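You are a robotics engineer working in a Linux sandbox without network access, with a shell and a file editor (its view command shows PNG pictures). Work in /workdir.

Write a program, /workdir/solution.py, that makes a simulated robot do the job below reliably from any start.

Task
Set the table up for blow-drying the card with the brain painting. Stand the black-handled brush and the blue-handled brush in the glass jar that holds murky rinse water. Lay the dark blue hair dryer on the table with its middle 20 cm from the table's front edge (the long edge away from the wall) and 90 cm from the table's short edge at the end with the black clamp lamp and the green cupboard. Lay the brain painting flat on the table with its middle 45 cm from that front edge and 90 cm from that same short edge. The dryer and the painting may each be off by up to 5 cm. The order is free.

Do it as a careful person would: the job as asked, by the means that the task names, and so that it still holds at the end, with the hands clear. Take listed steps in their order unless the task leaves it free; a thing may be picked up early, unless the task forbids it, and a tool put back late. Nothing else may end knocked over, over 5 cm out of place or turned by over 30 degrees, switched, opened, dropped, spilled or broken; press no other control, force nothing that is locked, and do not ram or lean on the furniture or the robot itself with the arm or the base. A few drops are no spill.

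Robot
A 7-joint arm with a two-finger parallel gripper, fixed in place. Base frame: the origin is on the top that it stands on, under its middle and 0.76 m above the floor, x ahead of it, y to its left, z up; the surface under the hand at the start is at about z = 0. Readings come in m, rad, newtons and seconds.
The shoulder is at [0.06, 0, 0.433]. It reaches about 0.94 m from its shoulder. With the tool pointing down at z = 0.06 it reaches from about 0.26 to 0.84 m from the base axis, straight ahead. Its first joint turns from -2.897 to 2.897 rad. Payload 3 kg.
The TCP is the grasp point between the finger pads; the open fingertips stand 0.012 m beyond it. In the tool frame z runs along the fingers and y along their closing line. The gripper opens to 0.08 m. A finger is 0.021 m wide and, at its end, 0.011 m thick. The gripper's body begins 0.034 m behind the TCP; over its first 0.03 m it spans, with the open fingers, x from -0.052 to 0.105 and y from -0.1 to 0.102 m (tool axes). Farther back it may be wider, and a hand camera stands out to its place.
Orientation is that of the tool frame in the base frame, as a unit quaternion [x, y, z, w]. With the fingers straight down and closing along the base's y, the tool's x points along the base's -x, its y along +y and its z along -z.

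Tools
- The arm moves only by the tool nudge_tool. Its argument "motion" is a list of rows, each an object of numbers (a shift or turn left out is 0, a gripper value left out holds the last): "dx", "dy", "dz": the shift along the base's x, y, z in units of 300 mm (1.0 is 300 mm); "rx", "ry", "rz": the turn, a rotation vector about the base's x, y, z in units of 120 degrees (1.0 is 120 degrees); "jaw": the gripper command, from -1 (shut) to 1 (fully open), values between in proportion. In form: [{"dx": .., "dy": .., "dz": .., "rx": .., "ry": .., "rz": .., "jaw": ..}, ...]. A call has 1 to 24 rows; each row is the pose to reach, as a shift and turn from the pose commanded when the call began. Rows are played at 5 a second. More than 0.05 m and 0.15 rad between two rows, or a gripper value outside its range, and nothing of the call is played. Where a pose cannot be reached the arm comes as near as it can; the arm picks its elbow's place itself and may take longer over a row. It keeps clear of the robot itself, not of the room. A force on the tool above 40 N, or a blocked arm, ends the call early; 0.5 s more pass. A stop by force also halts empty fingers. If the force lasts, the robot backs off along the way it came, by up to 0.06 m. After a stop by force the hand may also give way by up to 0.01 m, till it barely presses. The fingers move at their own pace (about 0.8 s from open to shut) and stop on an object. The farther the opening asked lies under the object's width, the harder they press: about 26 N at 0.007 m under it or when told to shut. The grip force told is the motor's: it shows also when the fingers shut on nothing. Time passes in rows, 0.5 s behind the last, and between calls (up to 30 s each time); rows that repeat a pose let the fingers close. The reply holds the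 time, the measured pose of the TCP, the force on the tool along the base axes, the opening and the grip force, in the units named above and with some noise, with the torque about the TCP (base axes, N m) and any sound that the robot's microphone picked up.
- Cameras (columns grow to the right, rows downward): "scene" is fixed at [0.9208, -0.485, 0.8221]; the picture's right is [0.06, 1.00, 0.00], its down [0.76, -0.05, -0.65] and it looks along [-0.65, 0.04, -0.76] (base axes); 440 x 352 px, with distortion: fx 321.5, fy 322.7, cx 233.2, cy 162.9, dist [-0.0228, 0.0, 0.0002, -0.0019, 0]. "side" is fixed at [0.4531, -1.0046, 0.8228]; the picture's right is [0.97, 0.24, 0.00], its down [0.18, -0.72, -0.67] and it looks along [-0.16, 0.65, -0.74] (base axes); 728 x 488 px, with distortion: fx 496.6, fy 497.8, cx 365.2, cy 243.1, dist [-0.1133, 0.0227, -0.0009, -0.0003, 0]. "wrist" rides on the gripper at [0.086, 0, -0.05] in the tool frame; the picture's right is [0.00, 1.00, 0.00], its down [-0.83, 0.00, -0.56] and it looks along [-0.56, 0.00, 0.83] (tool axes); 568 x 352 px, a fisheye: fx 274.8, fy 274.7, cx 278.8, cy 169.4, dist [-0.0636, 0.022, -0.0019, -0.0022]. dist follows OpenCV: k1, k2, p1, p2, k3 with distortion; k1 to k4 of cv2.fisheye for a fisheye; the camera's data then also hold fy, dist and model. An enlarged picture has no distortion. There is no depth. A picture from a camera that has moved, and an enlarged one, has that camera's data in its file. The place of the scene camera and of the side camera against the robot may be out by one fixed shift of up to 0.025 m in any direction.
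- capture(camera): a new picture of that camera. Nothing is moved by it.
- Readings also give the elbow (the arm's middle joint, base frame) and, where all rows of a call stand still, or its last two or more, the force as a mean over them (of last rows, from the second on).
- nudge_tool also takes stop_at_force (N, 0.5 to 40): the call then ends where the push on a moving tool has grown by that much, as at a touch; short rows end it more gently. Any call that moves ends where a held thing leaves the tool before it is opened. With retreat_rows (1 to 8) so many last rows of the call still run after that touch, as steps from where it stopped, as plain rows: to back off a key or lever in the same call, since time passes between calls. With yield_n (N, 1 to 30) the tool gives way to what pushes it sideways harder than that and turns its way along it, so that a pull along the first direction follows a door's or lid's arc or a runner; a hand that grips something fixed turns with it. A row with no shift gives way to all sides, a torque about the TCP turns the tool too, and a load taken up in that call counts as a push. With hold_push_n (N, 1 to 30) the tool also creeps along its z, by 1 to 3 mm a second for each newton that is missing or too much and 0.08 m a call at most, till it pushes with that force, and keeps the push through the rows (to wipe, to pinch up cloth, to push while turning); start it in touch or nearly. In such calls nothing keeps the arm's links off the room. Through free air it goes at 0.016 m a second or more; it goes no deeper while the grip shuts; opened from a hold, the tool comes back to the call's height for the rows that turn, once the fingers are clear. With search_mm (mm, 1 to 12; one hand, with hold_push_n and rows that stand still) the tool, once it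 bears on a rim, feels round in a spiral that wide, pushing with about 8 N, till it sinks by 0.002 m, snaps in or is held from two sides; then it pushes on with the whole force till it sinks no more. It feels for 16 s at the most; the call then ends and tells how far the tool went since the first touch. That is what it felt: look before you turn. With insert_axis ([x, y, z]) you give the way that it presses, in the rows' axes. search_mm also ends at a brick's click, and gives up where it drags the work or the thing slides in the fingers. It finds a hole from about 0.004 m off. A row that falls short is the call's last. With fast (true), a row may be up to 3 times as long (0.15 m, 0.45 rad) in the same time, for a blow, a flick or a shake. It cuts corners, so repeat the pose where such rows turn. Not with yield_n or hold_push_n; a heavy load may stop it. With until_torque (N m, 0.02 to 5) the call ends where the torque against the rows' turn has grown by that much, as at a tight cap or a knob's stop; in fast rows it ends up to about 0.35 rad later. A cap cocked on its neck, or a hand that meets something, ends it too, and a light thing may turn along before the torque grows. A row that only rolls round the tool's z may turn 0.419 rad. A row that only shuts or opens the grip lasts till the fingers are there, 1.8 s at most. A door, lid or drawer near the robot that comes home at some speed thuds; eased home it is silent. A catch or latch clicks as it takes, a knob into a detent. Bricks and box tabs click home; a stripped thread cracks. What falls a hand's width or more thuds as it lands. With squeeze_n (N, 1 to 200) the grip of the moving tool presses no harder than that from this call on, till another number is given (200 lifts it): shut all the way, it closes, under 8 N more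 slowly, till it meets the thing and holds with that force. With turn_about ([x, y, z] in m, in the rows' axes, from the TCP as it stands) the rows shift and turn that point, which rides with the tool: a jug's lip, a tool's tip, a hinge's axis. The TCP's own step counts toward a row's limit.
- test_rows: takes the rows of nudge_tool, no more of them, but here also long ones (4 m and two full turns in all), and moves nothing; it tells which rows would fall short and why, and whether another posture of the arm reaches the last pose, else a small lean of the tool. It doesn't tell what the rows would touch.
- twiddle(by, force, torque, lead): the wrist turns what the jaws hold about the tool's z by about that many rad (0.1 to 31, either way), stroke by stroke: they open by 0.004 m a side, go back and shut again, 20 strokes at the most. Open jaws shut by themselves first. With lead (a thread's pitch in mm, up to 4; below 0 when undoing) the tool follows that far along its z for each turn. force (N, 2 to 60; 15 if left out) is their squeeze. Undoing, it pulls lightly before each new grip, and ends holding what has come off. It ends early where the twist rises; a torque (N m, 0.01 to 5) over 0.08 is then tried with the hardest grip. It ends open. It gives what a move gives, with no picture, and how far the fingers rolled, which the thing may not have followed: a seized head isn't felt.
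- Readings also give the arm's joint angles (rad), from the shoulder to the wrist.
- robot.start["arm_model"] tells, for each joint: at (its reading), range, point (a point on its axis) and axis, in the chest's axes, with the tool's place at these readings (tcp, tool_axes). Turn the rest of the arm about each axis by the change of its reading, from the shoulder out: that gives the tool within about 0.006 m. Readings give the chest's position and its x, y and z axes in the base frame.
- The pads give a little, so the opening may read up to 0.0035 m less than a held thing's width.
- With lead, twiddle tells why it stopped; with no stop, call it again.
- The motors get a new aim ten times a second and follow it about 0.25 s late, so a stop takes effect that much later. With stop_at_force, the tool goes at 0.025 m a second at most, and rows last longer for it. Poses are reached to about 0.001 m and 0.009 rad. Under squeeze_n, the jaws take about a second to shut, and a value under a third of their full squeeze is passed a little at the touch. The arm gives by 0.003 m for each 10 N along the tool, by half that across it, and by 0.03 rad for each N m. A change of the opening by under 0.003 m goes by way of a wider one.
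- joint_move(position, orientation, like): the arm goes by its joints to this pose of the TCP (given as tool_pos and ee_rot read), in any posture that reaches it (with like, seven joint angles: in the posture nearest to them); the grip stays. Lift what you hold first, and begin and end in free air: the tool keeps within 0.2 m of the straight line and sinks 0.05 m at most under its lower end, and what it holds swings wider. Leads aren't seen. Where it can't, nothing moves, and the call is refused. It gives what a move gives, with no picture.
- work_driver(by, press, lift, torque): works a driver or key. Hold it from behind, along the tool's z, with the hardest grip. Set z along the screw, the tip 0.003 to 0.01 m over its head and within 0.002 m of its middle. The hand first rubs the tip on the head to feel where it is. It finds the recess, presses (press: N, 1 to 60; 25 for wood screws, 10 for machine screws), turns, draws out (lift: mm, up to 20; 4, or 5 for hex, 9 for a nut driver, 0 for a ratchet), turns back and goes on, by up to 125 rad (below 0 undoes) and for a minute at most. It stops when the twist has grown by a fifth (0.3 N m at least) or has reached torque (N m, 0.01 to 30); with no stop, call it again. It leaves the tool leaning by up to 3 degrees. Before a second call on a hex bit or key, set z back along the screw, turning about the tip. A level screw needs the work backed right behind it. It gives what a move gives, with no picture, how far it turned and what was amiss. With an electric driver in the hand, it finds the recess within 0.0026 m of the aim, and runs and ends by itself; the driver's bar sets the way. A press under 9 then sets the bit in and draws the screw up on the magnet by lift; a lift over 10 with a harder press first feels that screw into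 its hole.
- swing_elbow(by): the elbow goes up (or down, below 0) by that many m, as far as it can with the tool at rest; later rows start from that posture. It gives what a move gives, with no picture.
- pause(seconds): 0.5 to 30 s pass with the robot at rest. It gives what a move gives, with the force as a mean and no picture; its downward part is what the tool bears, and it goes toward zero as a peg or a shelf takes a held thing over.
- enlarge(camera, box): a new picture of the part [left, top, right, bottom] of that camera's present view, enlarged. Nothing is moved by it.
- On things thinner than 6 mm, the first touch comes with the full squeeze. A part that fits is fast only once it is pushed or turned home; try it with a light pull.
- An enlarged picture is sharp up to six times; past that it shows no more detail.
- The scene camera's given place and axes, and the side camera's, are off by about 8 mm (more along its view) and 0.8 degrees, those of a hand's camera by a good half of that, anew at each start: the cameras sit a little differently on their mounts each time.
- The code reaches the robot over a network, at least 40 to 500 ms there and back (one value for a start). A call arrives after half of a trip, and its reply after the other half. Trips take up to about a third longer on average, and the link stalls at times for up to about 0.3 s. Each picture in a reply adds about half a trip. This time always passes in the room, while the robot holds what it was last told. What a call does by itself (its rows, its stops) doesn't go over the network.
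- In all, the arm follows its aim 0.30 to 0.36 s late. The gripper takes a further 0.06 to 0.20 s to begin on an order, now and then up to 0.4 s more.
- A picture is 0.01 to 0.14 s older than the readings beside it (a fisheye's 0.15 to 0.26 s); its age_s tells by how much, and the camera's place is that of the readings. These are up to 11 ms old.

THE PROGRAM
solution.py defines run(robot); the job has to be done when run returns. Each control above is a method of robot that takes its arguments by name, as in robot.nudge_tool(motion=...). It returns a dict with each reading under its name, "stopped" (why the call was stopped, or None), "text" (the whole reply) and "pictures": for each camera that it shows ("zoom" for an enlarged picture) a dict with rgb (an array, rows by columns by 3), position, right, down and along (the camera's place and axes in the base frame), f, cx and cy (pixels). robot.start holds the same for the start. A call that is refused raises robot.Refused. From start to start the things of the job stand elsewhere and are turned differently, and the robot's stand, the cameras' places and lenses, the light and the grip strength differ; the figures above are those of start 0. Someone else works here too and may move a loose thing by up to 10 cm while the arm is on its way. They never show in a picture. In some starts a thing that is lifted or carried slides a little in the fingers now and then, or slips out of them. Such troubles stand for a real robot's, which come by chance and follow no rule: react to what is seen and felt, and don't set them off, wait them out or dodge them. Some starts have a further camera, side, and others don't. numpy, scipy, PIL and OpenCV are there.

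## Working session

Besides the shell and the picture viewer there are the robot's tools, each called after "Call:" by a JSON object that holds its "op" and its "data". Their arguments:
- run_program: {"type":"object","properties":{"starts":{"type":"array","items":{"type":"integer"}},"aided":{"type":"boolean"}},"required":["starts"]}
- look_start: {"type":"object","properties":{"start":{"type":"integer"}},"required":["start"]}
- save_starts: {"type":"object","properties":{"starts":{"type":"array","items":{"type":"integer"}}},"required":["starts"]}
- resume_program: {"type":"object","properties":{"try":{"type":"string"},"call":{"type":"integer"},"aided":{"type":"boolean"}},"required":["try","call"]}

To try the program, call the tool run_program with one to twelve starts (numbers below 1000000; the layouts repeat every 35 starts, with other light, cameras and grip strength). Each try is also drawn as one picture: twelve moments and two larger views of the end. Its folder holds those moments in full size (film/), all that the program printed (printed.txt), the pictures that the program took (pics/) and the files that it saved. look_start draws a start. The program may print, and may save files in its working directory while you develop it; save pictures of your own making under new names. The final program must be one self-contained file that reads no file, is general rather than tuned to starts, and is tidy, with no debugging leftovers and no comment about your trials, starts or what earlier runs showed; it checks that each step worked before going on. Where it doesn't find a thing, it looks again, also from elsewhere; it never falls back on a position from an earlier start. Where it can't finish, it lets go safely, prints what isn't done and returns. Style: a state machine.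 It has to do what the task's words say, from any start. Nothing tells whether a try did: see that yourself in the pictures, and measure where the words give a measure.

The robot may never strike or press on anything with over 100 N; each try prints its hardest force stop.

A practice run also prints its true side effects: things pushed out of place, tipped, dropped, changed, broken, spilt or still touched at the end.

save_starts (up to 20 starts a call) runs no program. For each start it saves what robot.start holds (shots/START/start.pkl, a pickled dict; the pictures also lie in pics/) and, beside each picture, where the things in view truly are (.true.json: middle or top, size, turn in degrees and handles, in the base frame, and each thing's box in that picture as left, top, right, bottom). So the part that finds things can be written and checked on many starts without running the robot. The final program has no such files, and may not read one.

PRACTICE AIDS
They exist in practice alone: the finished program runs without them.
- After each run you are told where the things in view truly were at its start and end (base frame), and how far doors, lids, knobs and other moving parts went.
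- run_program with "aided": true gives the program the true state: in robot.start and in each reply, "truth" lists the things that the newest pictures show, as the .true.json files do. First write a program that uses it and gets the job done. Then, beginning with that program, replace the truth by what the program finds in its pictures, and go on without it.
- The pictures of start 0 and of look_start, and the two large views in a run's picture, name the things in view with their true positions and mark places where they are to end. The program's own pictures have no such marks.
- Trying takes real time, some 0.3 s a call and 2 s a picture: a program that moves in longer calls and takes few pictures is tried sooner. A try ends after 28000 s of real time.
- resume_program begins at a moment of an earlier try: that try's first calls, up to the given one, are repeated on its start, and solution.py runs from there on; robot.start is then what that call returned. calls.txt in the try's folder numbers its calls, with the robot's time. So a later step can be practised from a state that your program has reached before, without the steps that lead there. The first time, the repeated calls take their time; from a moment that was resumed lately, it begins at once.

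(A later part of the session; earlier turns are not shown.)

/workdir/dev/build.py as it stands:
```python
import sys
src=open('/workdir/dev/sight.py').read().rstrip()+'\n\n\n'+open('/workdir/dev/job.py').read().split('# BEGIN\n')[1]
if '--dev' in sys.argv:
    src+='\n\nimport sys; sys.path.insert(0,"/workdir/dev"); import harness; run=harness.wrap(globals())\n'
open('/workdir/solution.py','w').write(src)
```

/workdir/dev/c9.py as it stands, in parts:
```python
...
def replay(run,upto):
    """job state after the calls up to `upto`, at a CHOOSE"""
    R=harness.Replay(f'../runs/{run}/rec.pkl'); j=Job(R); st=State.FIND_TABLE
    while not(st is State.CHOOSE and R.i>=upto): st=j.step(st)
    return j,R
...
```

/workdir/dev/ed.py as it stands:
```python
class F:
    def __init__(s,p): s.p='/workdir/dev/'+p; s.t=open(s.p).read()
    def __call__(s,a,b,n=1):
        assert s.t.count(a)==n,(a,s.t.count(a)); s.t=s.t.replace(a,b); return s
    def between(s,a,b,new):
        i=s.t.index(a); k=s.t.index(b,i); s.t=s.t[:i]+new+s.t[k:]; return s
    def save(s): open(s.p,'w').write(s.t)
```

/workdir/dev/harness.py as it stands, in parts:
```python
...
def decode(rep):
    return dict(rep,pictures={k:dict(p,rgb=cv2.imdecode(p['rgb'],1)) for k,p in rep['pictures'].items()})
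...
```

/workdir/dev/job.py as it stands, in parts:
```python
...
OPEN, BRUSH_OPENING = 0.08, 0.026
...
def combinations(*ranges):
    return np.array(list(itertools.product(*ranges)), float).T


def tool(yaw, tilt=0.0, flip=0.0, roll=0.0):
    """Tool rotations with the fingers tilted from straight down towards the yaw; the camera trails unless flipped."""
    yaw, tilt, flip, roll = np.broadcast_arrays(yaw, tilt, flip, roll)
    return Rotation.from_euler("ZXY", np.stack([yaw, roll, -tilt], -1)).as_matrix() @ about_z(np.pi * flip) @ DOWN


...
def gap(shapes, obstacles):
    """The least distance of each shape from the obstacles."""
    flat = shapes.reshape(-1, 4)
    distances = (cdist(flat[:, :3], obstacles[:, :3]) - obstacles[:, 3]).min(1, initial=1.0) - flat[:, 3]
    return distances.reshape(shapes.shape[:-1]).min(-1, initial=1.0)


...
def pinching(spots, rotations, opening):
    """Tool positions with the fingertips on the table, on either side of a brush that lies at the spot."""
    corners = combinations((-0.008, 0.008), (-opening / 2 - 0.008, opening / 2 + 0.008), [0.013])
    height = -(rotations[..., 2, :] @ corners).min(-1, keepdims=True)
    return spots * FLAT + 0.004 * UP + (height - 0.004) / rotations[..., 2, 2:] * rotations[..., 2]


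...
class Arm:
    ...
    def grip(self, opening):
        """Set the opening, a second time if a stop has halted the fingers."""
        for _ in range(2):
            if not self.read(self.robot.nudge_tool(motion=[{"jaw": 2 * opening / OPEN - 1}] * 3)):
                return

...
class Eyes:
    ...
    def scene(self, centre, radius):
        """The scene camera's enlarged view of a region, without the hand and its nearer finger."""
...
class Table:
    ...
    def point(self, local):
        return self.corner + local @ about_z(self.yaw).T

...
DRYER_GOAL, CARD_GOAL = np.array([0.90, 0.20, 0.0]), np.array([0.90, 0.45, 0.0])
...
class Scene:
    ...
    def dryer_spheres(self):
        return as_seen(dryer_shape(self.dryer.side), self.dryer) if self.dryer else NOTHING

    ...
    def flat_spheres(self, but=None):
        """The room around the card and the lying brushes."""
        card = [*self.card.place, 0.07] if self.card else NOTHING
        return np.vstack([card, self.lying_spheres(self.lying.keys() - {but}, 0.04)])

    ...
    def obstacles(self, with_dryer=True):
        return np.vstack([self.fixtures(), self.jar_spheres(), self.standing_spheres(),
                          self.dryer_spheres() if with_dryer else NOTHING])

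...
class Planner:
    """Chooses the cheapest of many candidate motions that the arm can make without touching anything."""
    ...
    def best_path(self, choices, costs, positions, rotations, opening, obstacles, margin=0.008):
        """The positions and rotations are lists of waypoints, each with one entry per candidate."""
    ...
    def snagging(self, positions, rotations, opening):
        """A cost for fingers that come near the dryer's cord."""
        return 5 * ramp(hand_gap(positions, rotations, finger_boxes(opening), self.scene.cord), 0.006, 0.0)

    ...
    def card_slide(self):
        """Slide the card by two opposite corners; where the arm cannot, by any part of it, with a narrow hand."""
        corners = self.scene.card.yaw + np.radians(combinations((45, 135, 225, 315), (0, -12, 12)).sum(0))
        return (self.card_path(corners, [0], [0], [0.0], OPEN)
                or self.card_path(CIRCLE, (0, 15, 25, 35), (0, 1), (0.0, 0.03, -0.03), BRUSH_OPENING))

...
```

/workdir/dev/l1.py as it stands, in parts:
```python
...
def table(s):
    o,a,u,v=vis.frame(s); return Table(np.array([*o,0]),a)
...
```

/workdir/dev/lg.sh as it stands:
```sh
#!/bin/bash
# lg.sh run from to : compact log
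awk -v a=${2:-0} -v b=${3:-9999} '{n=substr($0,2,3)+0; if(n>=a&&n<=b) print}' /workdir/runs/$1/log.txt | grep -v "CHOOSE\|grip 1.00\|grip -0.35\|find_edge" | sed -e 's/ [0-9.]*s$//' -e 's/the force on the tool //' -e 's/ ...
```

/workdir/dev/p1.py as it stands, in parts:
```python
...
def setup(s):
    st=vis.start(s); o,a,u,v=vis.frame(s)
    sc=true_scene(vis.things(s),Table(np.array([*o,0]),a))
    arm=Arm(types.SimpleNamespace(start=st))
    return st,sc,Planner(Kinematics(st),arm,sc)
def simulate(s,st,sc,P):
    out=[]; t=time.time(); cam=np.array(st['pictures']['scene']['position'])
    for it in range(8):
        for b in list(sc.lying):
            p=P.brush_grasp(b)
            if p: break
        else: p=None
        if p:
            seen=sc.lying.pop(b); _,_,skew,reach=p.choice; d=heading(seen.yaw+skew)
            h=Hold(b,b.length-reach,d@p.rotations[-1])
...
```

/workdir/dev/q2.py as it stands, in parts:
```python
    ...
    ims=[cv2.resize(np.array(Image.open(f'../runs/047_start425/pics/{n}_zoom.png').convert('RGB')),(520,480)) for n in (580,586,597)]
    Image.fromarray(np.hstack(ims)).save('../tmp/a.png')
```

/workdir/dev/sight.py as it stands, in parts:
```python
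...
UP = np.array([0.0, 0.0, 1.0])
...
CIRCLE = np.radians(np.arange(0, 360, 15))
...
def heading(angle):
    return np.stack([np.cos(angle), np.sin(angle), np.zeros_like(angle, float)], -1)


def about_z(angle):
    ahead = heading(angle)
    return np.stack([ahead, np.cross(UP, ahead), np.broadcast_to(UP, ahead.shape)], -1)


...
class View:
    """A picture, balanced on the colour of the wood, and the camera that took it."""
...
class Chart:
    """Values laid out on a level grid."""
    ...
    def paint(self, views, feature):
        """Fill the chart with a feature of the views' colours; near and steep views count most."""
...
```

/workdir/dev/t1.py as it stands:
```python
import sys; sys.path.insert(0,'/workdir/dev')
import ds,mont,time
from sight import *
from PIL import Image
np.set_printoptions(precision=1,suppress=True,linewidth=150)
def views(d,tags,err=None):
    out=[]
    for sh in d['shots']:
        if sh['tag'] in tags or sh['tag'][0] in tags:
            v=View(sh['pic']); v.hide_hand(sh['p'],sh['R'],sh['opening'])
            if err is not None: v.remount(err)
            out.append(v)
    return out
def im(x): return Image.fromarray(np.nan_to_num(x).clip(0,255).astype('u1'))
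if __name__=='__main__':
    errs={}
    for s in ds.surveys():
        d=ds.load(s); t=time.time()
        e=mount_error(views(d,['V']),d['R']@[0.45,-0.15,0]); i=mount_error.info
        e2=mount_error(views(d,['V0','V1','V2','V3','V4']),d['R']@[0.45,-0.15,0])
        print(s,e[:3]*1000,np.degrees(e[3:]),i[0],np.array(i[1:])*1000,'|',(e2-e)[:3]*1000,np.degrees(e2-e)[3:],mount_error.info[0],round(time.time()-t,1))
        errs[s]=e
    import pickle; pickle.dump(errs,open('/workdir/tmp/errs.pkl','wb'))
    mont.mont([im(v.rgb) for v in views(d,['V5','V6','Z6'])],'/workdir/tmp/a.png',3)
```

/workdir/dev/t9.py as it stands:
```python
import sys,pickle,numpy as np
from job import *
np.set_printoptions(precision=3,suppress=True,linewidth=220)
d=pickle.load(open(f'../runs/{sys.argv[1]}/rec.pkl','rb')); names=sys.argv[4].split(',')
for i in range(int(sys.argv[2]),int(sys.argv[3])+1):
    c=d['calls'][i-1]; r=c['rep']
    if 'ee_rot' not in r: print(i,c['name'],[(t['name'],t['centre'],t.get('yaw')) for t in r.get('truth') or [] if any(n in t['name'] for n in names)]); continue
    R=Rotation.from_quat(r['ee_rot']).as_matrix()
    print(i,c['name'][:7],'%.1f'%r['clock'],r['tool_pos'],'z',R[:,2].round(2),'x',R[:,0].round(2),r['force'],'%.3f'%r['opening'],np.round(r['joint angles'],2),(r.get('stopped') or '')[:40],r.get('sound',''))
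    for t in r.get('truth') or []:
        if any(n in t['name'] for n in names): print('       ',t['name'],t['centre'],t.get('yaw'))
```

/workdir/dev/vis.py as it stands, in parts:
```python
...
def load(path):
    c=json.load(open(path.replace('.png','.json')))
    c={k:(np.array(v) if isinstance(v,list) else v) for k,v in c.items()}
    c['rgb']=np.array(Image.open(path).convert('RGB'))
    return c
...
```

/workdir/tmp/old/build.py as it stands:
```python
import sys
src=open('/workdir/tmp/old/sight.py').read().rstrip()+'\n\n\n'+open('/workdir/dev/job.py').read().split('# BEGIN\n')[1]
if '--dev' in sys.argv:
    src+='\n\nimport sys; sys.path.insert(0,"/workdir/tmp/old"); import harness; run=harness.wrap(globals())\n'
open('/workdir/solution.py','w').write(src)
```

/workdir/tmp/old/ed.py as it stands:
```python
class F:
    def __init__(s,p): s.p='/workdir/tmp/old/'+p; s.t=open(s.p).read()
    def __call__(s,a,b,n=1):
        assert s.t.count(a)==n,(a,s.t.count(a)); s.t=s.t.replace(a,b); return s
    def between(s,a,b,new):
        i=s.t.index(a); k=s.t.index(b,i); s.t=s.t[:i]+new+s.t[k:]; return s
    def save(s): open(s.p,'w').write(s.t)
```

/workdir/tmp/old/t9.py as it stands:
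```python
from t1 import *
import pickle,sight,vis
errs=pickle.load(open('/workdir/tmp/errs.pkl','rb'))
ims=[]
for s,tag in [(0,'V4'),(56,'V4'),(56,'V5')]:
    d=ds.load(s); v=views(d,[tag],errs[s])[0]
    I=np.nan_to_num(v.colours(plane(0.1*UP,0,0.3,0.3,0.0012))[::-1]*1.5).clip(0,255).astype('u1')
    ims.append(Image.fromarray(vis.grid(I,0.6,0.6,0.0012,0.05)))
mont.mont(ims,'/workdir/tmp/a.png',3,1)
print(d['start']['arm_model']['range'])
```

```bash
cd /workdir/dev && kill -- -$(cat /tmp/bash_jobs.1000/0788320be5f6/pid) 2>/dev/null; cat > q4.py <<'E'
import sys,pickle,glob,numpy as np
from job import *
np.set_printoptions(precision=3,suppress=True,linewidth=220)
rows=[]
for f in sorted(glob.glob('../runs/0[1-4]*/rec.pkl')):
    try: d=pickle.load(open(f,'rb'))
    except Exception: continue
    T={}; cur=None
    for i,c in enumerate(d['calls']):
        r=c.get('rep') or {}
        for t in r.get('truth') or []: T[t['name']]=t
        if 'hair dryer' not in T or 'brain painting' not in T: continue
        if c['tag'] in('GRASP_DRYER','LAY_DRYER'):
            if cur is None: cur=dict(card=np.array(T['brain painting']['centre']),poses=[],i=i)
            cur['poses'].append((*T['hair dryer']['centre'][:2],np.radians(T['hair dryer']['yaw'])))
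        elif cur and c['tag'] in('SLIDE_CARD',) or cur and c['tag']=='SURVEY' and i>cur.get('end',i)+25 or cur and i==len(d['calls'])-1:
            p=np.array(cur['poses']); p[:,2]=np.unwrap(p[:,2]); s=np.linspace(0,len(p)-1,200); p=np.array([np.interp(s,range(len(p)),p[:,k]) for k in range(3)]).T
            end=np.pad(p[:,:2],((0,0),(0,1)))+about_z(p[:,2])@[0.073,-0.17+0.071,0]
            dist=np.linalg.norm((end-cur['card'])[:,:2],axis=1)
            rows.append((dist.min(),dist[0],np.linalg.norm(np.array(T['brain painting']['centre'])-cur['card']),f.split('/')[2],int(f.split('start')[1].split('/')[0])%35,np.degrees(p[-1,2]-p[0,2]))); cur=None
        elif cur: cur.setdefault('end',i)
print(len(rows))
for r in sorted(rows):
    if r[0]<0.16 or r[2]>0.003: print('min %.3f first %.3f card moved %.3f %s L%d turn %.0f'%r)
E
python3 q4.py
```

```text
82
min 0.015 first 0.020 card moved 0.000 016_start13 L13 turn -74
min 0.068 first 0.108 card moved 0.000 038_start319 L4 turn -162
min 0.076 first 0.097 card moved 0.031 045_start5 L5 turn -39
min 0.079 first 0.081 card moved 0.064 045_start5 L5 turn -114
min 0.088 first 0.097 card moved 0.002 014_start5 L5 turn -126
min 0.089 first 0.090 card moved 0.000 018_start60 L25 turn -43
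min 0.093 first 0.127 card moved 0.000 044_start27 L27 turn -1
min 0.098 first 0.098 card moved 0.000 044_start27 L27 turn -73
min 0.103 first 0.287 card moved 0.000 044_start388 L3 turn -219
min 0.106 first 0.109 card moved 0.000 045_start0 L0 turn -14
min 0.107 first 0.109 card moved 0.000 011_start0 L0 turn -29
min 0.108 first 0.109 card moved 0.000 010_start0 L0 turn -14
min 0.116 first 0.117 card moved 0.000 044_start399 L14 turn -81
min 0.117 first 0.120 card moved 0.000 043_start14 L14 turn -73
min 0.117 first 0.120 card moved 0.000 042_start399 L14 turn -59
min 0.118 first 0.120 card moved 0.000 044_start399 L14 turn -9
min 0.118 first 0.120 card moved 0.000 016_start14 L14 turn -77
min 0.118 first 0.120 card moved 0.000 043_start399 L14 turn 4
min 0.125 first 0.127 card moved 0.000 018_start27 L27 turn -75
min 0.141 first 0.142 card moved 0.000 016_start9 L9 turn -54
min 0.142 first 0.142 card moved 0.000 016_start9 L9 turn 0
min 0.149 first 0.150 card moved 0.000 018_start33 L33 turn -62
min 0.226 first 0.227 card moved 0.013 043_start406 L21 turn 74
min 0.227 first 0.227 card moved 0.013 042_start406 L21 turn 45
min 0.227 first 0.227 card moved 0.018 017_start21 L21 turn 59
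```

```bash
cd /workdir/dev && cat > q5.py <<'E'
import pickle,harness,sys
from p1 import *
from PIL import Image
ims=[]
for run,which in (('045_start5',0),('045_start5',-2),('016_start13',0),('038_start319',0),('018_start60',0),('044_start27',0)):
    d=pickle.load(open(f'../runs/{run}/rec.pkl','rb')); C=d['calls']
    firsts=[i for i in range(1,len(C)) if C[i]['tag']=='GRASP_DRYER' and C[i-1]['tag']!='GRASP_DRYER']
    i=firsts[0] if which==0 else firsts[1]
    j=max(k for k in range(1,i) if C[k]['tag']=='SURVEY' and C[k-1]['tag']!='SURVEY')
    vs=[View(harness.decode(C[k]['rep'])['pictures']['zoom']) for k in range(j,i) if C[k]['tag']=='SURVEY' and C[k]['name']=='enlarge'][:6]
    area=(np.array([.56,-.44,0]),-np.pi/4,.25,.22)
    im=np.dstack([Chart(area,0.005,0.001).paint(vs,lambda c,k=k:c[...,k]).map for k in range(3)])[::-1]
    im=np.ascontiguousarray(np.nan_to_num(im).clip(0,255).astype('u1')); cv2.putText(im,run,(4,18),0,0.6,(255,0,0)); ims.append(im)
Image.fromarray(np.vstack([np.hstack(ims[:3]),np.hstack(ims[3:])])).save('../tmp/a.png')
E
python3 q5.py
```

```text
(no output)
```

View /workdir/tmp/a.png

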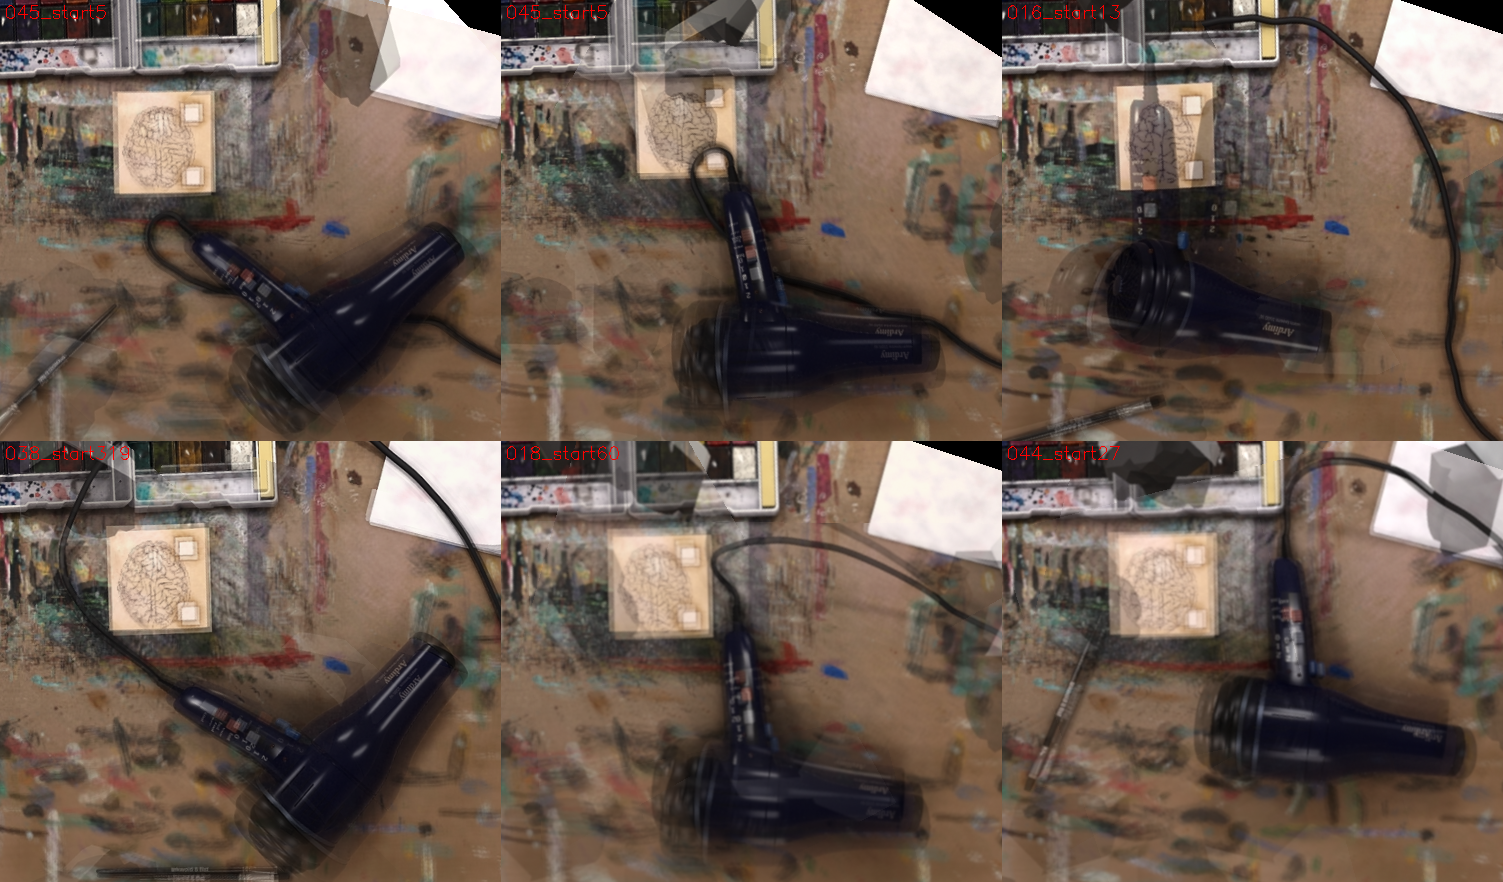

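```bash
cd /workdir/dev && python3 - <<'E'
from ed import F
F('job.py')("""        the cord, away from the card's goal.
""","""        the cord, away from the card's goal. Next to flat things the turn comes late, lest the cord sweep over them.
""")("""        turns = np.outer(turn, [0.0, *np.linspace(0, 1, 7), 1.0])
""","""        lateness = 2 if gap(scene.dryer_spheres(), scene.flat_spheres()) < 0.06 else 1
        turns = np.outer(turn, [0.0, *np.linspace(0, 1, 7) ** lateness, 1.0])
""").between("    def card_slide(self):","\n\nclass State",'''    def card_slide(self):
        """Slide the card by two opposite corners; where the arm cannot, by any part of it, with a narrow hand."""
        corner, off = combinations(np.radians([45, 135, 225, 315]), np.radians([0, -12, 12]))
        yaw, tilt, flip, offset = combinations(CIRCLE, np.radians([0, 15, 25, 35]), (0, 1), (0.0, 0.03, -0.03))
        return (self.card_path(5 * np.abs(off), tool(self.scene.card.yaw + corner + off), 0.0, OPEN)
                or self.card_path(3 * tilt + 15 * np.abs(offset), tool(yaw, tilt, flip),
                                  offset[:, None] * heading(yaw), BRUSH_OPENING))

    def card_path(self, costs, rotations, offsets, opening):
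        """Down onto the card, across to its goal and up."""
        place = self.scene.card.place
        start = pinching(place + offsets, rotations, opening) + 0.001 * UP
        end = start + self.scene.table.point(CARD_GOAL) - place
        positions = [start + 0.14 * UP, *np.linspace(start, end, 4), end + 0.14 * UP]
        return self.best_path(np.full((1, len(costs)), opening), costs + self.snagging(start, rotations, opening),
                              positions, [rotations] * 6, opening, self.scene.obstacles())
''')("arm.grip(path.choice[-1])","arm.grip(*path.choice)").save()
E
awk 'length>120' job.py; python3 p1.py > ../tmp/p1_3.txt 2>&1; diff <(sed 's/ [0-9]*s$//' ../tmp/p1_new.txt) <(sed 's/ [0-9]*s$//' ../tmp/p1_3.txt) | cut -c1-200; python3 - <<'E'
from p1 import *
o=[]
for s in range(35):
    st,sc,P=setup(s); sc.lying={}; g=gap(sc.dryer_spheres(),sc.flat_spheres())
    if g<0.09: o.append((s,round(float(g),3)))
print(o)
E
```

```text
30c30
< 29 blue f0 t10 s0 e45 b131 l15 d18 r3; RISE blac f0 t10 s0 e45 b131 l15 d18 r3; dry h-15 t69 lean15 up5; card q3=0.4
---
> 29 blue f0 t10 s0 e45 b131 l15 d18 r3; RISE blac f0 t10 s0 e45 b131 l15 d18 r3; dry h-30 t54 lean15 up5; card q3=0.4
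[(0, -0.013), (1, -0.055), (2, -0.022), (4, 0.037), (5, 0.03), (6, -0.011), (8, 0.035), (9, -0.002), (10, 0.077), (11, 0.034), (12, -0.006), (13, -0.061), (14, 0.039), (15, 0.057), (18, 0.002), (21, -0.044), (22, 0.014), (25, 0.017), (27, 0.036), (28, 0.02), (29, -0.026), (30, 0.011), (31, 0.028), (32, 0.05), (33, 0.025), (34, 0.041)]
```

```bash
cd /workdir/dev && python3 - <<'E'
from ed import F
F('job.py')("""        lateness = 2 if gap(scene.dryer_spheres(), scene.flat_spheres()) < 0.06 else 1
""","""        handle_end = scene.dryer_spheres()[-1:]
        lateness = 2 if gap(handle_end, scene.flat_spheres()) < 0.06 else 1
""").save()
E
python3 - <<'E'
from p1 import *
o=[]
for s in range(35):
    st,sc,P=setup(s); sc.lying={}; g=gap(sc.dryer_spheres()[-1:],sc.flat_spheres())
    if g<0.09: o.append((s,round(float(g),3)))
print(o)
E
cd .. && python3 dev/build.py --dev && cat >> solution.py <<'E'

_cp = Planner.card_path
def _forced(self, costs, rotations, offsets, opening):
    if self.scene.jar.place[0] > 0.13:
        return None if opening == OPEN else _cp(self, -costs, rotations, offsets, opening)
    return _cp(self, costs, rotations, offsets, opening)
Planner.card_path = _forced
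E
```

```text
[(0, 0.004), (1, -0.055), (4, 0.037), (5, 0.03), (9, 0.039), (10, 0.077), (11, 0.086), (13, -0.061), (14, 0.039), (15, 0.089), (25, 0.017), (27, 0.036), (28, 0.02), (33, 0.051)]
```

Call:
{"op": "run_program", "data": {"starts": [425,5,424,422,426], "aided": true}}

```text
start 425: the program ran to its end; ended at 549 s after 333 calls; force stops 0; side effects: none; picture: runs/048_start425/film.png
truly, at the start (base frame, m): flat brush middle [0.308, -0.404, 0.004], turned 180.0 degrees; rinse water jar middle [-0.001, -0.356, 0.053], turned -135.0 degrees; round brush middle [0.446, -0.72, 0.004], turned 95.0 degrees; hair dryer middle [0.578, -0.512, 0.047], turned 176.0 degrees; work table front strip top [0.265, -0.654, 0.0], turned -45.0 degrees; brain painting middle [0.553, -0.32, 0.001]; paint-stained table middle top [0.439, -0.368, 0.0], turned -45.0 degrees
truly, at the end (base frame, m): flat brush middle [0.013, -0.365, 0.086], turned 157.0 degrees; rinse water jar middle [-0.001, -0.356, 0.053], turned -135.0 degrees; round brush middle [0.022, -0.358, 0.085], turned 172.0 degrees; hair dryer middle [0.398, -0.673, 0.047], turned 52.0 degrees; work table front strip top [0.265, -0.654, 0.0], turned -45.0 degrees; brain painting middle [0.571, -0.493, 0.001]; paint-stained table middle top [0.439, -0.368, 0.0], turned -45.0 degrees
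truly, parts that move: dryer filter lid turns from 0 (shut) to 110 (open) degrees: -0 at the start, -0 to -0 on the way, -0 at the end; dryer speed switch slides from 0 (shut) to 16 (open) mm: -0 at the start, -0 to -0 on the way, -0 at the end; dryer heat switch slides from 0 (shut) to 16 (open) mm: 16 at the start, 16 to 16 on the way, 16 at the end; white lamp head turns from -25 (shut) to 40 (open) degrees: -0 at the start, -0 to -0 on the way, -0 at the end; cool shot button slides from 0 (shut) to 4 (open) mm: -0 at the start, -0 to -0 on the way, -0 at the end; black lamp head turns from -25 (shut) to 40 (open) degrees: -0 at the start, -0 to -0 on the way, -0 at the end
Done.

start 5: the program ran to its end; ended at 654 s after 397 calls; force stops 0; side effects: none; picture: runs/048_start5/film.png
truly, at the start (base frame, m): flat brush middle [0.308, -0.404, 0.004], turned 180.0 degrees; rinse water jar middle [-0.001, -0.356, 0.053], turned -135.0 degrees; round brush middle [0.446, -0.72, 0.004], turned 95.0 degrees; hair dryer middle [0.578, -0.512, 0.047], turned 176.0 degrees; work table front strip top [0.265, -0.654, 0.0], turned -45.0 degrees; brain painting middle [0.553, -0.32, 0.001]; paint-stained table middle top [0.439, -0.368, 0.0], turned -45.0 degrees; dryer filter lid middle [0.461, -0.575, 0.047], turned to -0.0 degrees (shut 0.0, open 110.0); dryer heat switch middle [0.522, -0.475, 0.041], slid to 0.016 (shut 0.0, open 0.016); dryer speed switch middle [0.525, -0.495, 0.045], slid to -0.0 (shut 0.0, open 0.016); black lamp head middle [0.442, -0.039, 0.422], turned to -0.0 degrees (shut -25.0, open 40.0); cool shot button middle [0.546, -0.523, 0.031], slid to -0.0 (shut 0.0, open 0.004)
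truly, at the end (base frame, m): flat brush middle [0.01, -0.343, 0.087], turned -145.0 degrees; rinse water jar middle [-0.001, -0.356, 0.053], turned -135.0 degrees; round brush middle [0.018, -0.348, 0.083], turned -152.0 degrees; hair dryer middle [0.398, -0.673, 0.047], turned 51.0 degrees; work table front strip top [0.265, -0.654, 0.0], turned -45.0 degrees; brain painting middle [0.568, -0.497, 0.001]; paint-stained table middle top [0.439, -0.368, 0.0], turned -45.0 degrees
truly, parts that move: dryer filter lid turns from 0 (shut) to 110 (open) degrees: -0 at the start, -0 to -0 on the way, -0 at the end; dryer heat switch slides from 0 (shut) to 16 (open) mm: 16 at the start, 16 to 16 on the way, 16 at the end; dryer speed switch slides from 0 (shut) to 16 (open) mm: -0 at the start, -0 to -0 on the way, -0 at the end; black lamp head turns from -25 (shut) to 40 (open) degrees: -0 at the start, -0 to -0 on the way, -0 at the end; cool shot button slides from 0 (shut) to 4 (open) mm: -0 at the start, -0 to -0 on the way, -0 at the end; white lamp head turns from -25 (shut) to 40 (open) degrees: -0 at the start, -0 to -0 on the way, -0 at the end
Done.

start 424: the program ran to its end; ended at 904 s after 460 calls; force stops 0; side effects: none; picture: runs/048_start424/film.png
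truly, at the start (base frame, m): flat brush middle [0.368, -0.552, 0.004], turned -45.0 degrees; rinse water jar middle [0.087, -0.317, 0.053], turned 87.0 degrees; round brush middle [0.223, -0.604, 0.004], turned 0.0 degrees; hair dryer middle [0.57, -0.502, 0.046], turned -176.0 degrees; work table front strip top [0.265, -0.654, 0.0], turned -45.0 degrees; brain painting middle [0.553, -0.32, 0.001]; paint-stained table middle top [0.438, -0.368, 0.0], turned -45.0 degrees; dryer filter lid middle [0.463, -0.58, 0.047], turned to -0.0 degrees (shut 0.0, open 110.0); dryer heat switch middle [0.51, -0.473, 0.041], slid to 0.016 (shut 0.0, open 0.016); dryer speed switch middle [0.515, -0.493, 0.045], slid to -0.0 (shut 0.0, open 0.016)
truly, at the end (base frame, m): flat brush middle [0.081, -0.3, 0.088], turned -48.0 degrees; rinse water jar middle [0.087, -0.317, 0.053], turned 88.0 degrees; round brush middle [0.066, -0.319, 0.084], turned 3.0 degrees; hair dryer middle [0.396, -0.674, 0.046], turned 53.0 degrees; work table front strip top [0.265, -0.654, 0.0], turned -45.0 degrees; brain painting middle [0.569, -0.494, 0.001]; paint-stained table middle top [0.438, -0.368, 0.0], turned -45.0 degrees; black lamp head middle [0.442, -0.039, 0.422], turned to -0.0 degrees (shut -25.0, open 40.0)
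truly, parts that move: dryer filter lid turns from 0 (shut) to 110 (open) degrees: -0 at the start, -0 to -0 on the way, -0 at the end; dryer heat switch slides from 0 (shut) to 16 (open) mm: 16 at the start, 16 to 16 on the way, 16 at the end; dryer speed switch slides from 0 (shut) to 16 (open) mm: -0 at the start, -0 to -0 on the way, -0 at the end; white lamp head turns from -25 (shut) to 40 (open) degrees: -0 at the start, -0 to -0 on the way, -0 at the end; cool shot button slides from 0 (shut) to 4 (open) mm: -0 at the start, -0 to -0 on the way, -0 at the end; black lamp head turns from -25 (shut) to 40 (open) degrees: -0 at the start, -0 to -0 on the way, -0 at the end
GRASP_BRUSH: the fingers have not closed on the blue-handled brush
GRASP_DRYER: a motion ended early (stopped in row 7: the held thing left the tool; the commanded pose is now the measured one)
LAY_DRYER: a motion ended early (stopped in row 13: the held thing left the tool; the commanded pose is now the measured one)
Done.

start 422: the program ran to its end; ended at 629 s after 355 calls; force stops 0; side effects: none; picture: runs/048_start422/film.png
truly, at the start (base frame, m): flat brush middle [0.41, 0.226, 0.004], turned 45.0 degrees; rinse water jar middle [0.285, -0.196, 0.053], turned 21.0 degrees; round brush middle [0.709, 0.219, 0.004], turned -135.0 degrees; hair dryer middle [0.281, 0.302, 0.046], turned 48.0 degrees; work table front strip top [0.513, 0.124, 0.0], turned 45.0 degrees; brain painting middle [0.179, 0.412, 0.001]; paint-stained table middle top [0.226, 0.297, 0.0], turned 45.0 degrees; white lamp head middle [0.17, 0.704, 0.442], turned to -0.0 degrees (shut -25.0, open 40.0); dryer filter lid middle [0.303, 0.433, 0.047], turned to -0.0 degrees (shut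 0.0, open 110.0); black lamp head middle [-0.102, 0.301, 0.422], turned to -0.0 degrees (shut -25.0, open 40.0); olive green paint pan middle [0.103, 0.5, 0.008], turned 47.0 degrees; cool shot button middle [0.293, 0.334, 0.031], slid to -0.0 (shut 0.0, open 0.004); viridian paint pan middle [0.086, 0.482, 0.008], turned 47.0 degrees; yellow ochre paint pan middle [0.12, 0.518, 0.008], turned 47.0 degrees; sepia paint pan middle [0.137, 0.536, 0.008], turned 47.0 degrees; paint box with a sponge middle [0.124, 0.526, 0.009], turned 47.0 degrees
truly, at the end (base frame, m): flat brush middle [0.27, -0.186, 0.087], turned -61.0 degrees; rinse water jar middle [0.285, -0.196, 0.053], turned 21.0 degrees; round brush middle [0.275, -0.179, 0.082], turned -56.0 degrees; hair dryer middle [0.539, 0.252, 0.046], turned 96.0 degrees; work table front strip top [0.513, 0.124, 0.0], turned 45.0 degrees; brain painting middle [0.352, 0.424, 0.001]; paint-stained table middle top [0.226, 0.297, 0.0], turned 45.0 degrees
truly, parts that move: white lamp head turns from -25 (shut) to 40 (open) degrees: -0 at the start, -0 to -0 on the way, -0 at the end; dryer filter lid turns from 0 (shut) to 110 (open) degrees: -0 at the start, -0 to -0 on the way, -0 at the end; black lamp head turns from -25 (shut) to 40 (open) degrees: -0 at the start, -0 to -0 on the way, -0 at the end; cool shot button slides from 0 (shut) to 4 (open) mm: -0 at the start, -0 to -0 on the way, -0 at the end; dryer heat switch slides from 0 (shut) to 16 (open) mm: 16 at the start, 16 to 16 on the way, 16 at the end; dryer speed switch slides from 0 (shut) to 16 (open) mm: -0 at the start, -0 to -0 on the way, -0 at the end
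GRASP_DRYER: a motion ended early (stopped in row 7: the held thing left the tool; the commanded pose is now the measured one)
Done.

start 426: the program ran to its end; ended at 428 s after 259 calls; force stops 0; side effects: none; picture: runs/048_start426/film.png
truly, at the start (base frame, m): flat brush middle [0.368, -0.551, 0.004], turned -45.0 degrees; rinse water jar middle [0.158, -0.564, 0.053], turned -156.0 degrees; round brush middle [0.263, -0.725, 0.004], turned -140.0 degrees; hair dryer middle [0.589, -0.516, 0.046], turned 47.0 degrees; work table front strip top [0.265, -0.654, 0.0], turned -45.0 degrees; brain painting middle [0.553, -0.32, 0.001]; paint-stained table middle top [0.439, -0.368, 0.0], turned -45.0 degrees
truly, at the end (base frame, m): flat brush middle [0.173, -0.555, 0.087], turned -125.0 degrees; rinse water jar middle [0.158, -0.564, 0.053], turned -156.0 degrees; round brush middle [0.169, -0.548, 0.082], turned -128.0 degrees; hair dryer middle [0.395, -0.678, 0.046], turned 39.0 degrees; work table front strip top [0.265, -0.654, 0.0], turned -45.0 degrees; brain painting middle [0.566, -0.495, 0.001]; paint-stained table middle top [0.439, -0.368, 0.0], turned -45.0 degrees; dryer filter lid middle [0.437, -0.552, 0.047], turned to -0.0 degrees (shut 0.0, open 110.0); cool shot button middle [0.411, -0.648, 0.031], slid to -0.0 (shut 0.0, open 0.004); dryer speed switch middle [0.445, -0.654, 0.045], slid to -0.0 (shut 0.0, open 0.016); dryer heat switch middle [0.461, -0.667, 0.041], slid to 0.016 (shut 0.0, open 0.016)
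truly, parts that move: dryer filter lid turns from 0 (shut) to 110 (open) degrees: -0 at the start, -0 to -0 on the way, -0 at the end; cool shot button slides from 0 (shut) to 4 (open) mm: -0 at the start, -0 to -0 on the way, -0 at the end; dryer speed switch slides from 0 (shut) to 16 (open) mm: -0 at the start, -0 to -0 on the way, -0 at the end; black lamp head turns from -25 (shut) to 40 (open) degrees: -0 at the start, -0 to -0 on the way, -0 at the end; dryer heat switch slides from 0 (shut) to 16 (open) mm: 16 at the start, 16 to 16 on the way, 16 at the end; white lamp head turns from -25 (shut) to 40 (open) degrees: -0 at the start, -0 to -0 on the way, -0 at the end
Done.
```

```bash
cd /workdir/dev && for r in 425 5 424 422 426; do echo == $r; ./lg.sh 048_start$r 0 999 | grep -A4 "SLIDE_CARD" | cut -c1-120; done; for r in 422 426; do n=$(grep -m1 "SLIDE_CARD" ../runs/048_start$r/log.txt | cut -c2-4); python3 t9.py 048_start$r $((n+4)) $((n+16)) brain | grep -A1 nudge | grep -v "^--" | paste - - | sed 's/  */ /g' | cut -d' ' -f1,4-10,15-18,26- | cut -c1-220 | tail -6; done
```

```text
== 425
[277 460] SLIDE_CARD [0.08]
[281 469] card 1 0.83 err [-2 0]
[285 483] stop: row 15: changed by as much as [0.5506, -0.3208, 0.0136] [-0.5, -0.5, 1.2]
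[290 493] card 1 0.88 err [2 2]
[290 493] SURVEY 
== 5
[340 565] SLIDE_CARD [0.08]
[344 573] card 1 0.84 err [1 3]
[348 586] stop: row 16: changed by as much as [0.5536, -0.3165, 0.0134] [0.4, 1.3, 0.4]
[354 598] card 1 0.88 err [1 3]
[354 598] SURVEY 
== 424
[397 782] SLIDE_CARD [0.026]
[401 792] card 1 0.76 err [-2 -1]
[405 807] stop: row 16: changed by as much as [0.5752, -0.3278, 0.0131] [-0.5, 0.5, 0.5]
[411 821] card 1 0.86 err [-1 0]
[411 821] SURVEY 
== 422
[302 538] SLIDE_CARD [0.026]
[307 549] card 1 0.85 err [-2 3]
[311 563] stop: row 15: changed by as much as [0.1566, 0.4214, 0.0171] [0.4, -0.2, 0.4]
[317 576] card 1 0.88 err [-1 4]
[317 576] SURVEY 
== 426
[204 335] SLIDE_CARD [0.026]
[207 343] card 1 0.86 err [4 2]
[211 357] stop: row 14: changed by as much as [0.5687, -0.2998, 0.017] [-1.1, -0.2, 0.8]
[217 369] card 1 0.87 err [4 2]
[217 369] SURVEY 
310 [0.1564, 0.4208, 0.0279] z [-0.55 0.15 -0.82] [-0.4, 0.3, 0.4] 0.026 	 brain painting [0.179, 0.412, 0.001] None
311 [0.1566, 0.4214, 0.0171] z [-0.55 0.15 -0.82] [0.4, -0.2, 0.4] 0.026 stopped in row 15: the force on the tool 	 brain painting [0.179, 0.411, 0.001] None
312 [0.321, 0.4357, 0.0169] z [-0.55 0.15 -0.82] [-3.9, 1.8, 14.9] 0.026 	 brain painting [0.343, 0.426, 0.001] None
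313 [0.3292, 0.4356, 0.0169] z [-0.55 0.15 -0.82] [-3.8, 0.3, 11.7] 0.026 	 brain painting [0.352, 0.426, 0.001] None
314 [0.3292, 0.4345, 0.1522] z [-0.55 0.15 -0.82] [0.4, 0.4, 0.9] 0.026 	 brain painting [0.352, 0.424, 0.001] None
315 [0.3293, 0.4344, 0.1531] z [-0.55 0.15 -0.82] [0.7, 0.3, -0.2] 0.080 	 brain painting [0.352, 0.424, 0.001] None
210 [0.5677, -0.2993, 0.0291] z [ 0.29 0.5 0.58] [1.5, 0.3, -0.8] 0.77] 	 brain painting [0.553, -0.32, 0.001] None
211 [0.5687, -0.2998, 0.017] z [ 0.29 0.5 0.58] [-1.1, -0.2, 0.8] 0.77] stopped in row 14: the force on the tool 	 brain painting [0.553, -0.32, 0.001] None
212 [0.5838, -0.4665, 0.0167] z [ 0.3 0.5 0.58] [1.9, 3.1, 13.6] 0.89] 	 brain painting [0.568, -0.487, 0.001] None
213 [0.5825, -0.4751, 0.0169] z [ 0.3 0.5 0.58] [0.0, 3.7, 12.2] 0.89] 	 brain painting [0.567, -0.495, 0.001] None
214 [0.5807, -0.4747, 0.151] z [ 0.29 0.5 0.58] [-0.1, 0.4, -0.6] 0.93] 	 brain painting [0.566, -0.495, 0.001] None
215 [0.5807, -0.4747, 0.1508] z [ 0.29 0.5 0.58] [-0.7, -0.3, 0.3] 0.93] 	 brain painting [0.566, -0.495, 0.001] None
```

```bash
cd /workdir && python3 - <<'E'
import json,glob
import numpy as np
from PIL import Image
import cv2
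for run in ('047_start422','047_start426'):
    L=[l.split() for l in open(f'runs/{run}/calls.txt')]
    print(run,' '.join(l[0]+l[3][0] for l in L[60:260] if l[3][0] in 'n'))
E
cat runs/047_start422/printed.txt | cut -c1-80; ls runs/047_start422/film runs/047_start426/film | tr '\n' ' '
```

```text
047_start422 70n 71n 72n 73n 74n 75n 80n 83n 86n 87n 88n 89n 107n 108n 109n 110n 111n 112n 113n 114n 115n 159n 160n 161n 162n 163n 164n 165n 166n 167n 216n 217n 218n 219n 220n 221n 222n 223n 224n 225n 226n 227n 228n 229n 230n 231n 232n
047_start426 75n 76n 77n 78n 79n 80n 81n 82n 83n 140n 141n 142n 143n 144n 145n 150n 153n 156n 157n 158n 159n 176n 177n 178n 179n 180n 181n 182n 187n 190n 193n 194n 195n 196n 214n 215n 216n 217n 218n 219n 220n 221n 222n 223n
FETCH_BRUSH: the hand met something on its way
FETCH_BRUSH: the hand met something on its way
GRASP_BRUSH: a motion ended early (stopped in row 9: the held thing left the too
GRASP_DRYER: a motion ended early (stopped in row 7: the held thing left the too
LAY_DRYER: a motion ended early (out of reach)
Done.
runs/047_start422/film: 00_0s.png 01_45s.png 02_67s.png 03_116s.png 04_169s.png 05_236s.png 06_293s.png 07_416s.png 08_582s.png 09_758s.png 10_842s.png 11_945s.png  runs/047_start426/film: 00_0s.png 01_23s.png 02_48s.png 03_73s.png 04_96s.png 05_136s.png 06_184s.png 07_232s.png 08_289s.png 09_363s.png 10_448s.png 11_542s.png 
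```

```bash
cd /workdir && python3 dev/build.py && md5sum solution.py && wc solution.py && grep -n "harness\|rec.pkl\|log.txt\|truth\|open(" solution.py | head; awk 'length>120' solution.py | wc -l; cp solution.py tmp/sol_v12.py; cp dev/job.py tmp/job_v12.py; cp dev/sight.py tmp/sight_v12.py; python3 -c "import solution"
```

```text
2a64fc29fa1ad2972dc867154881ea41  solution.py
 1587  9346 82066 solution.py
0
```

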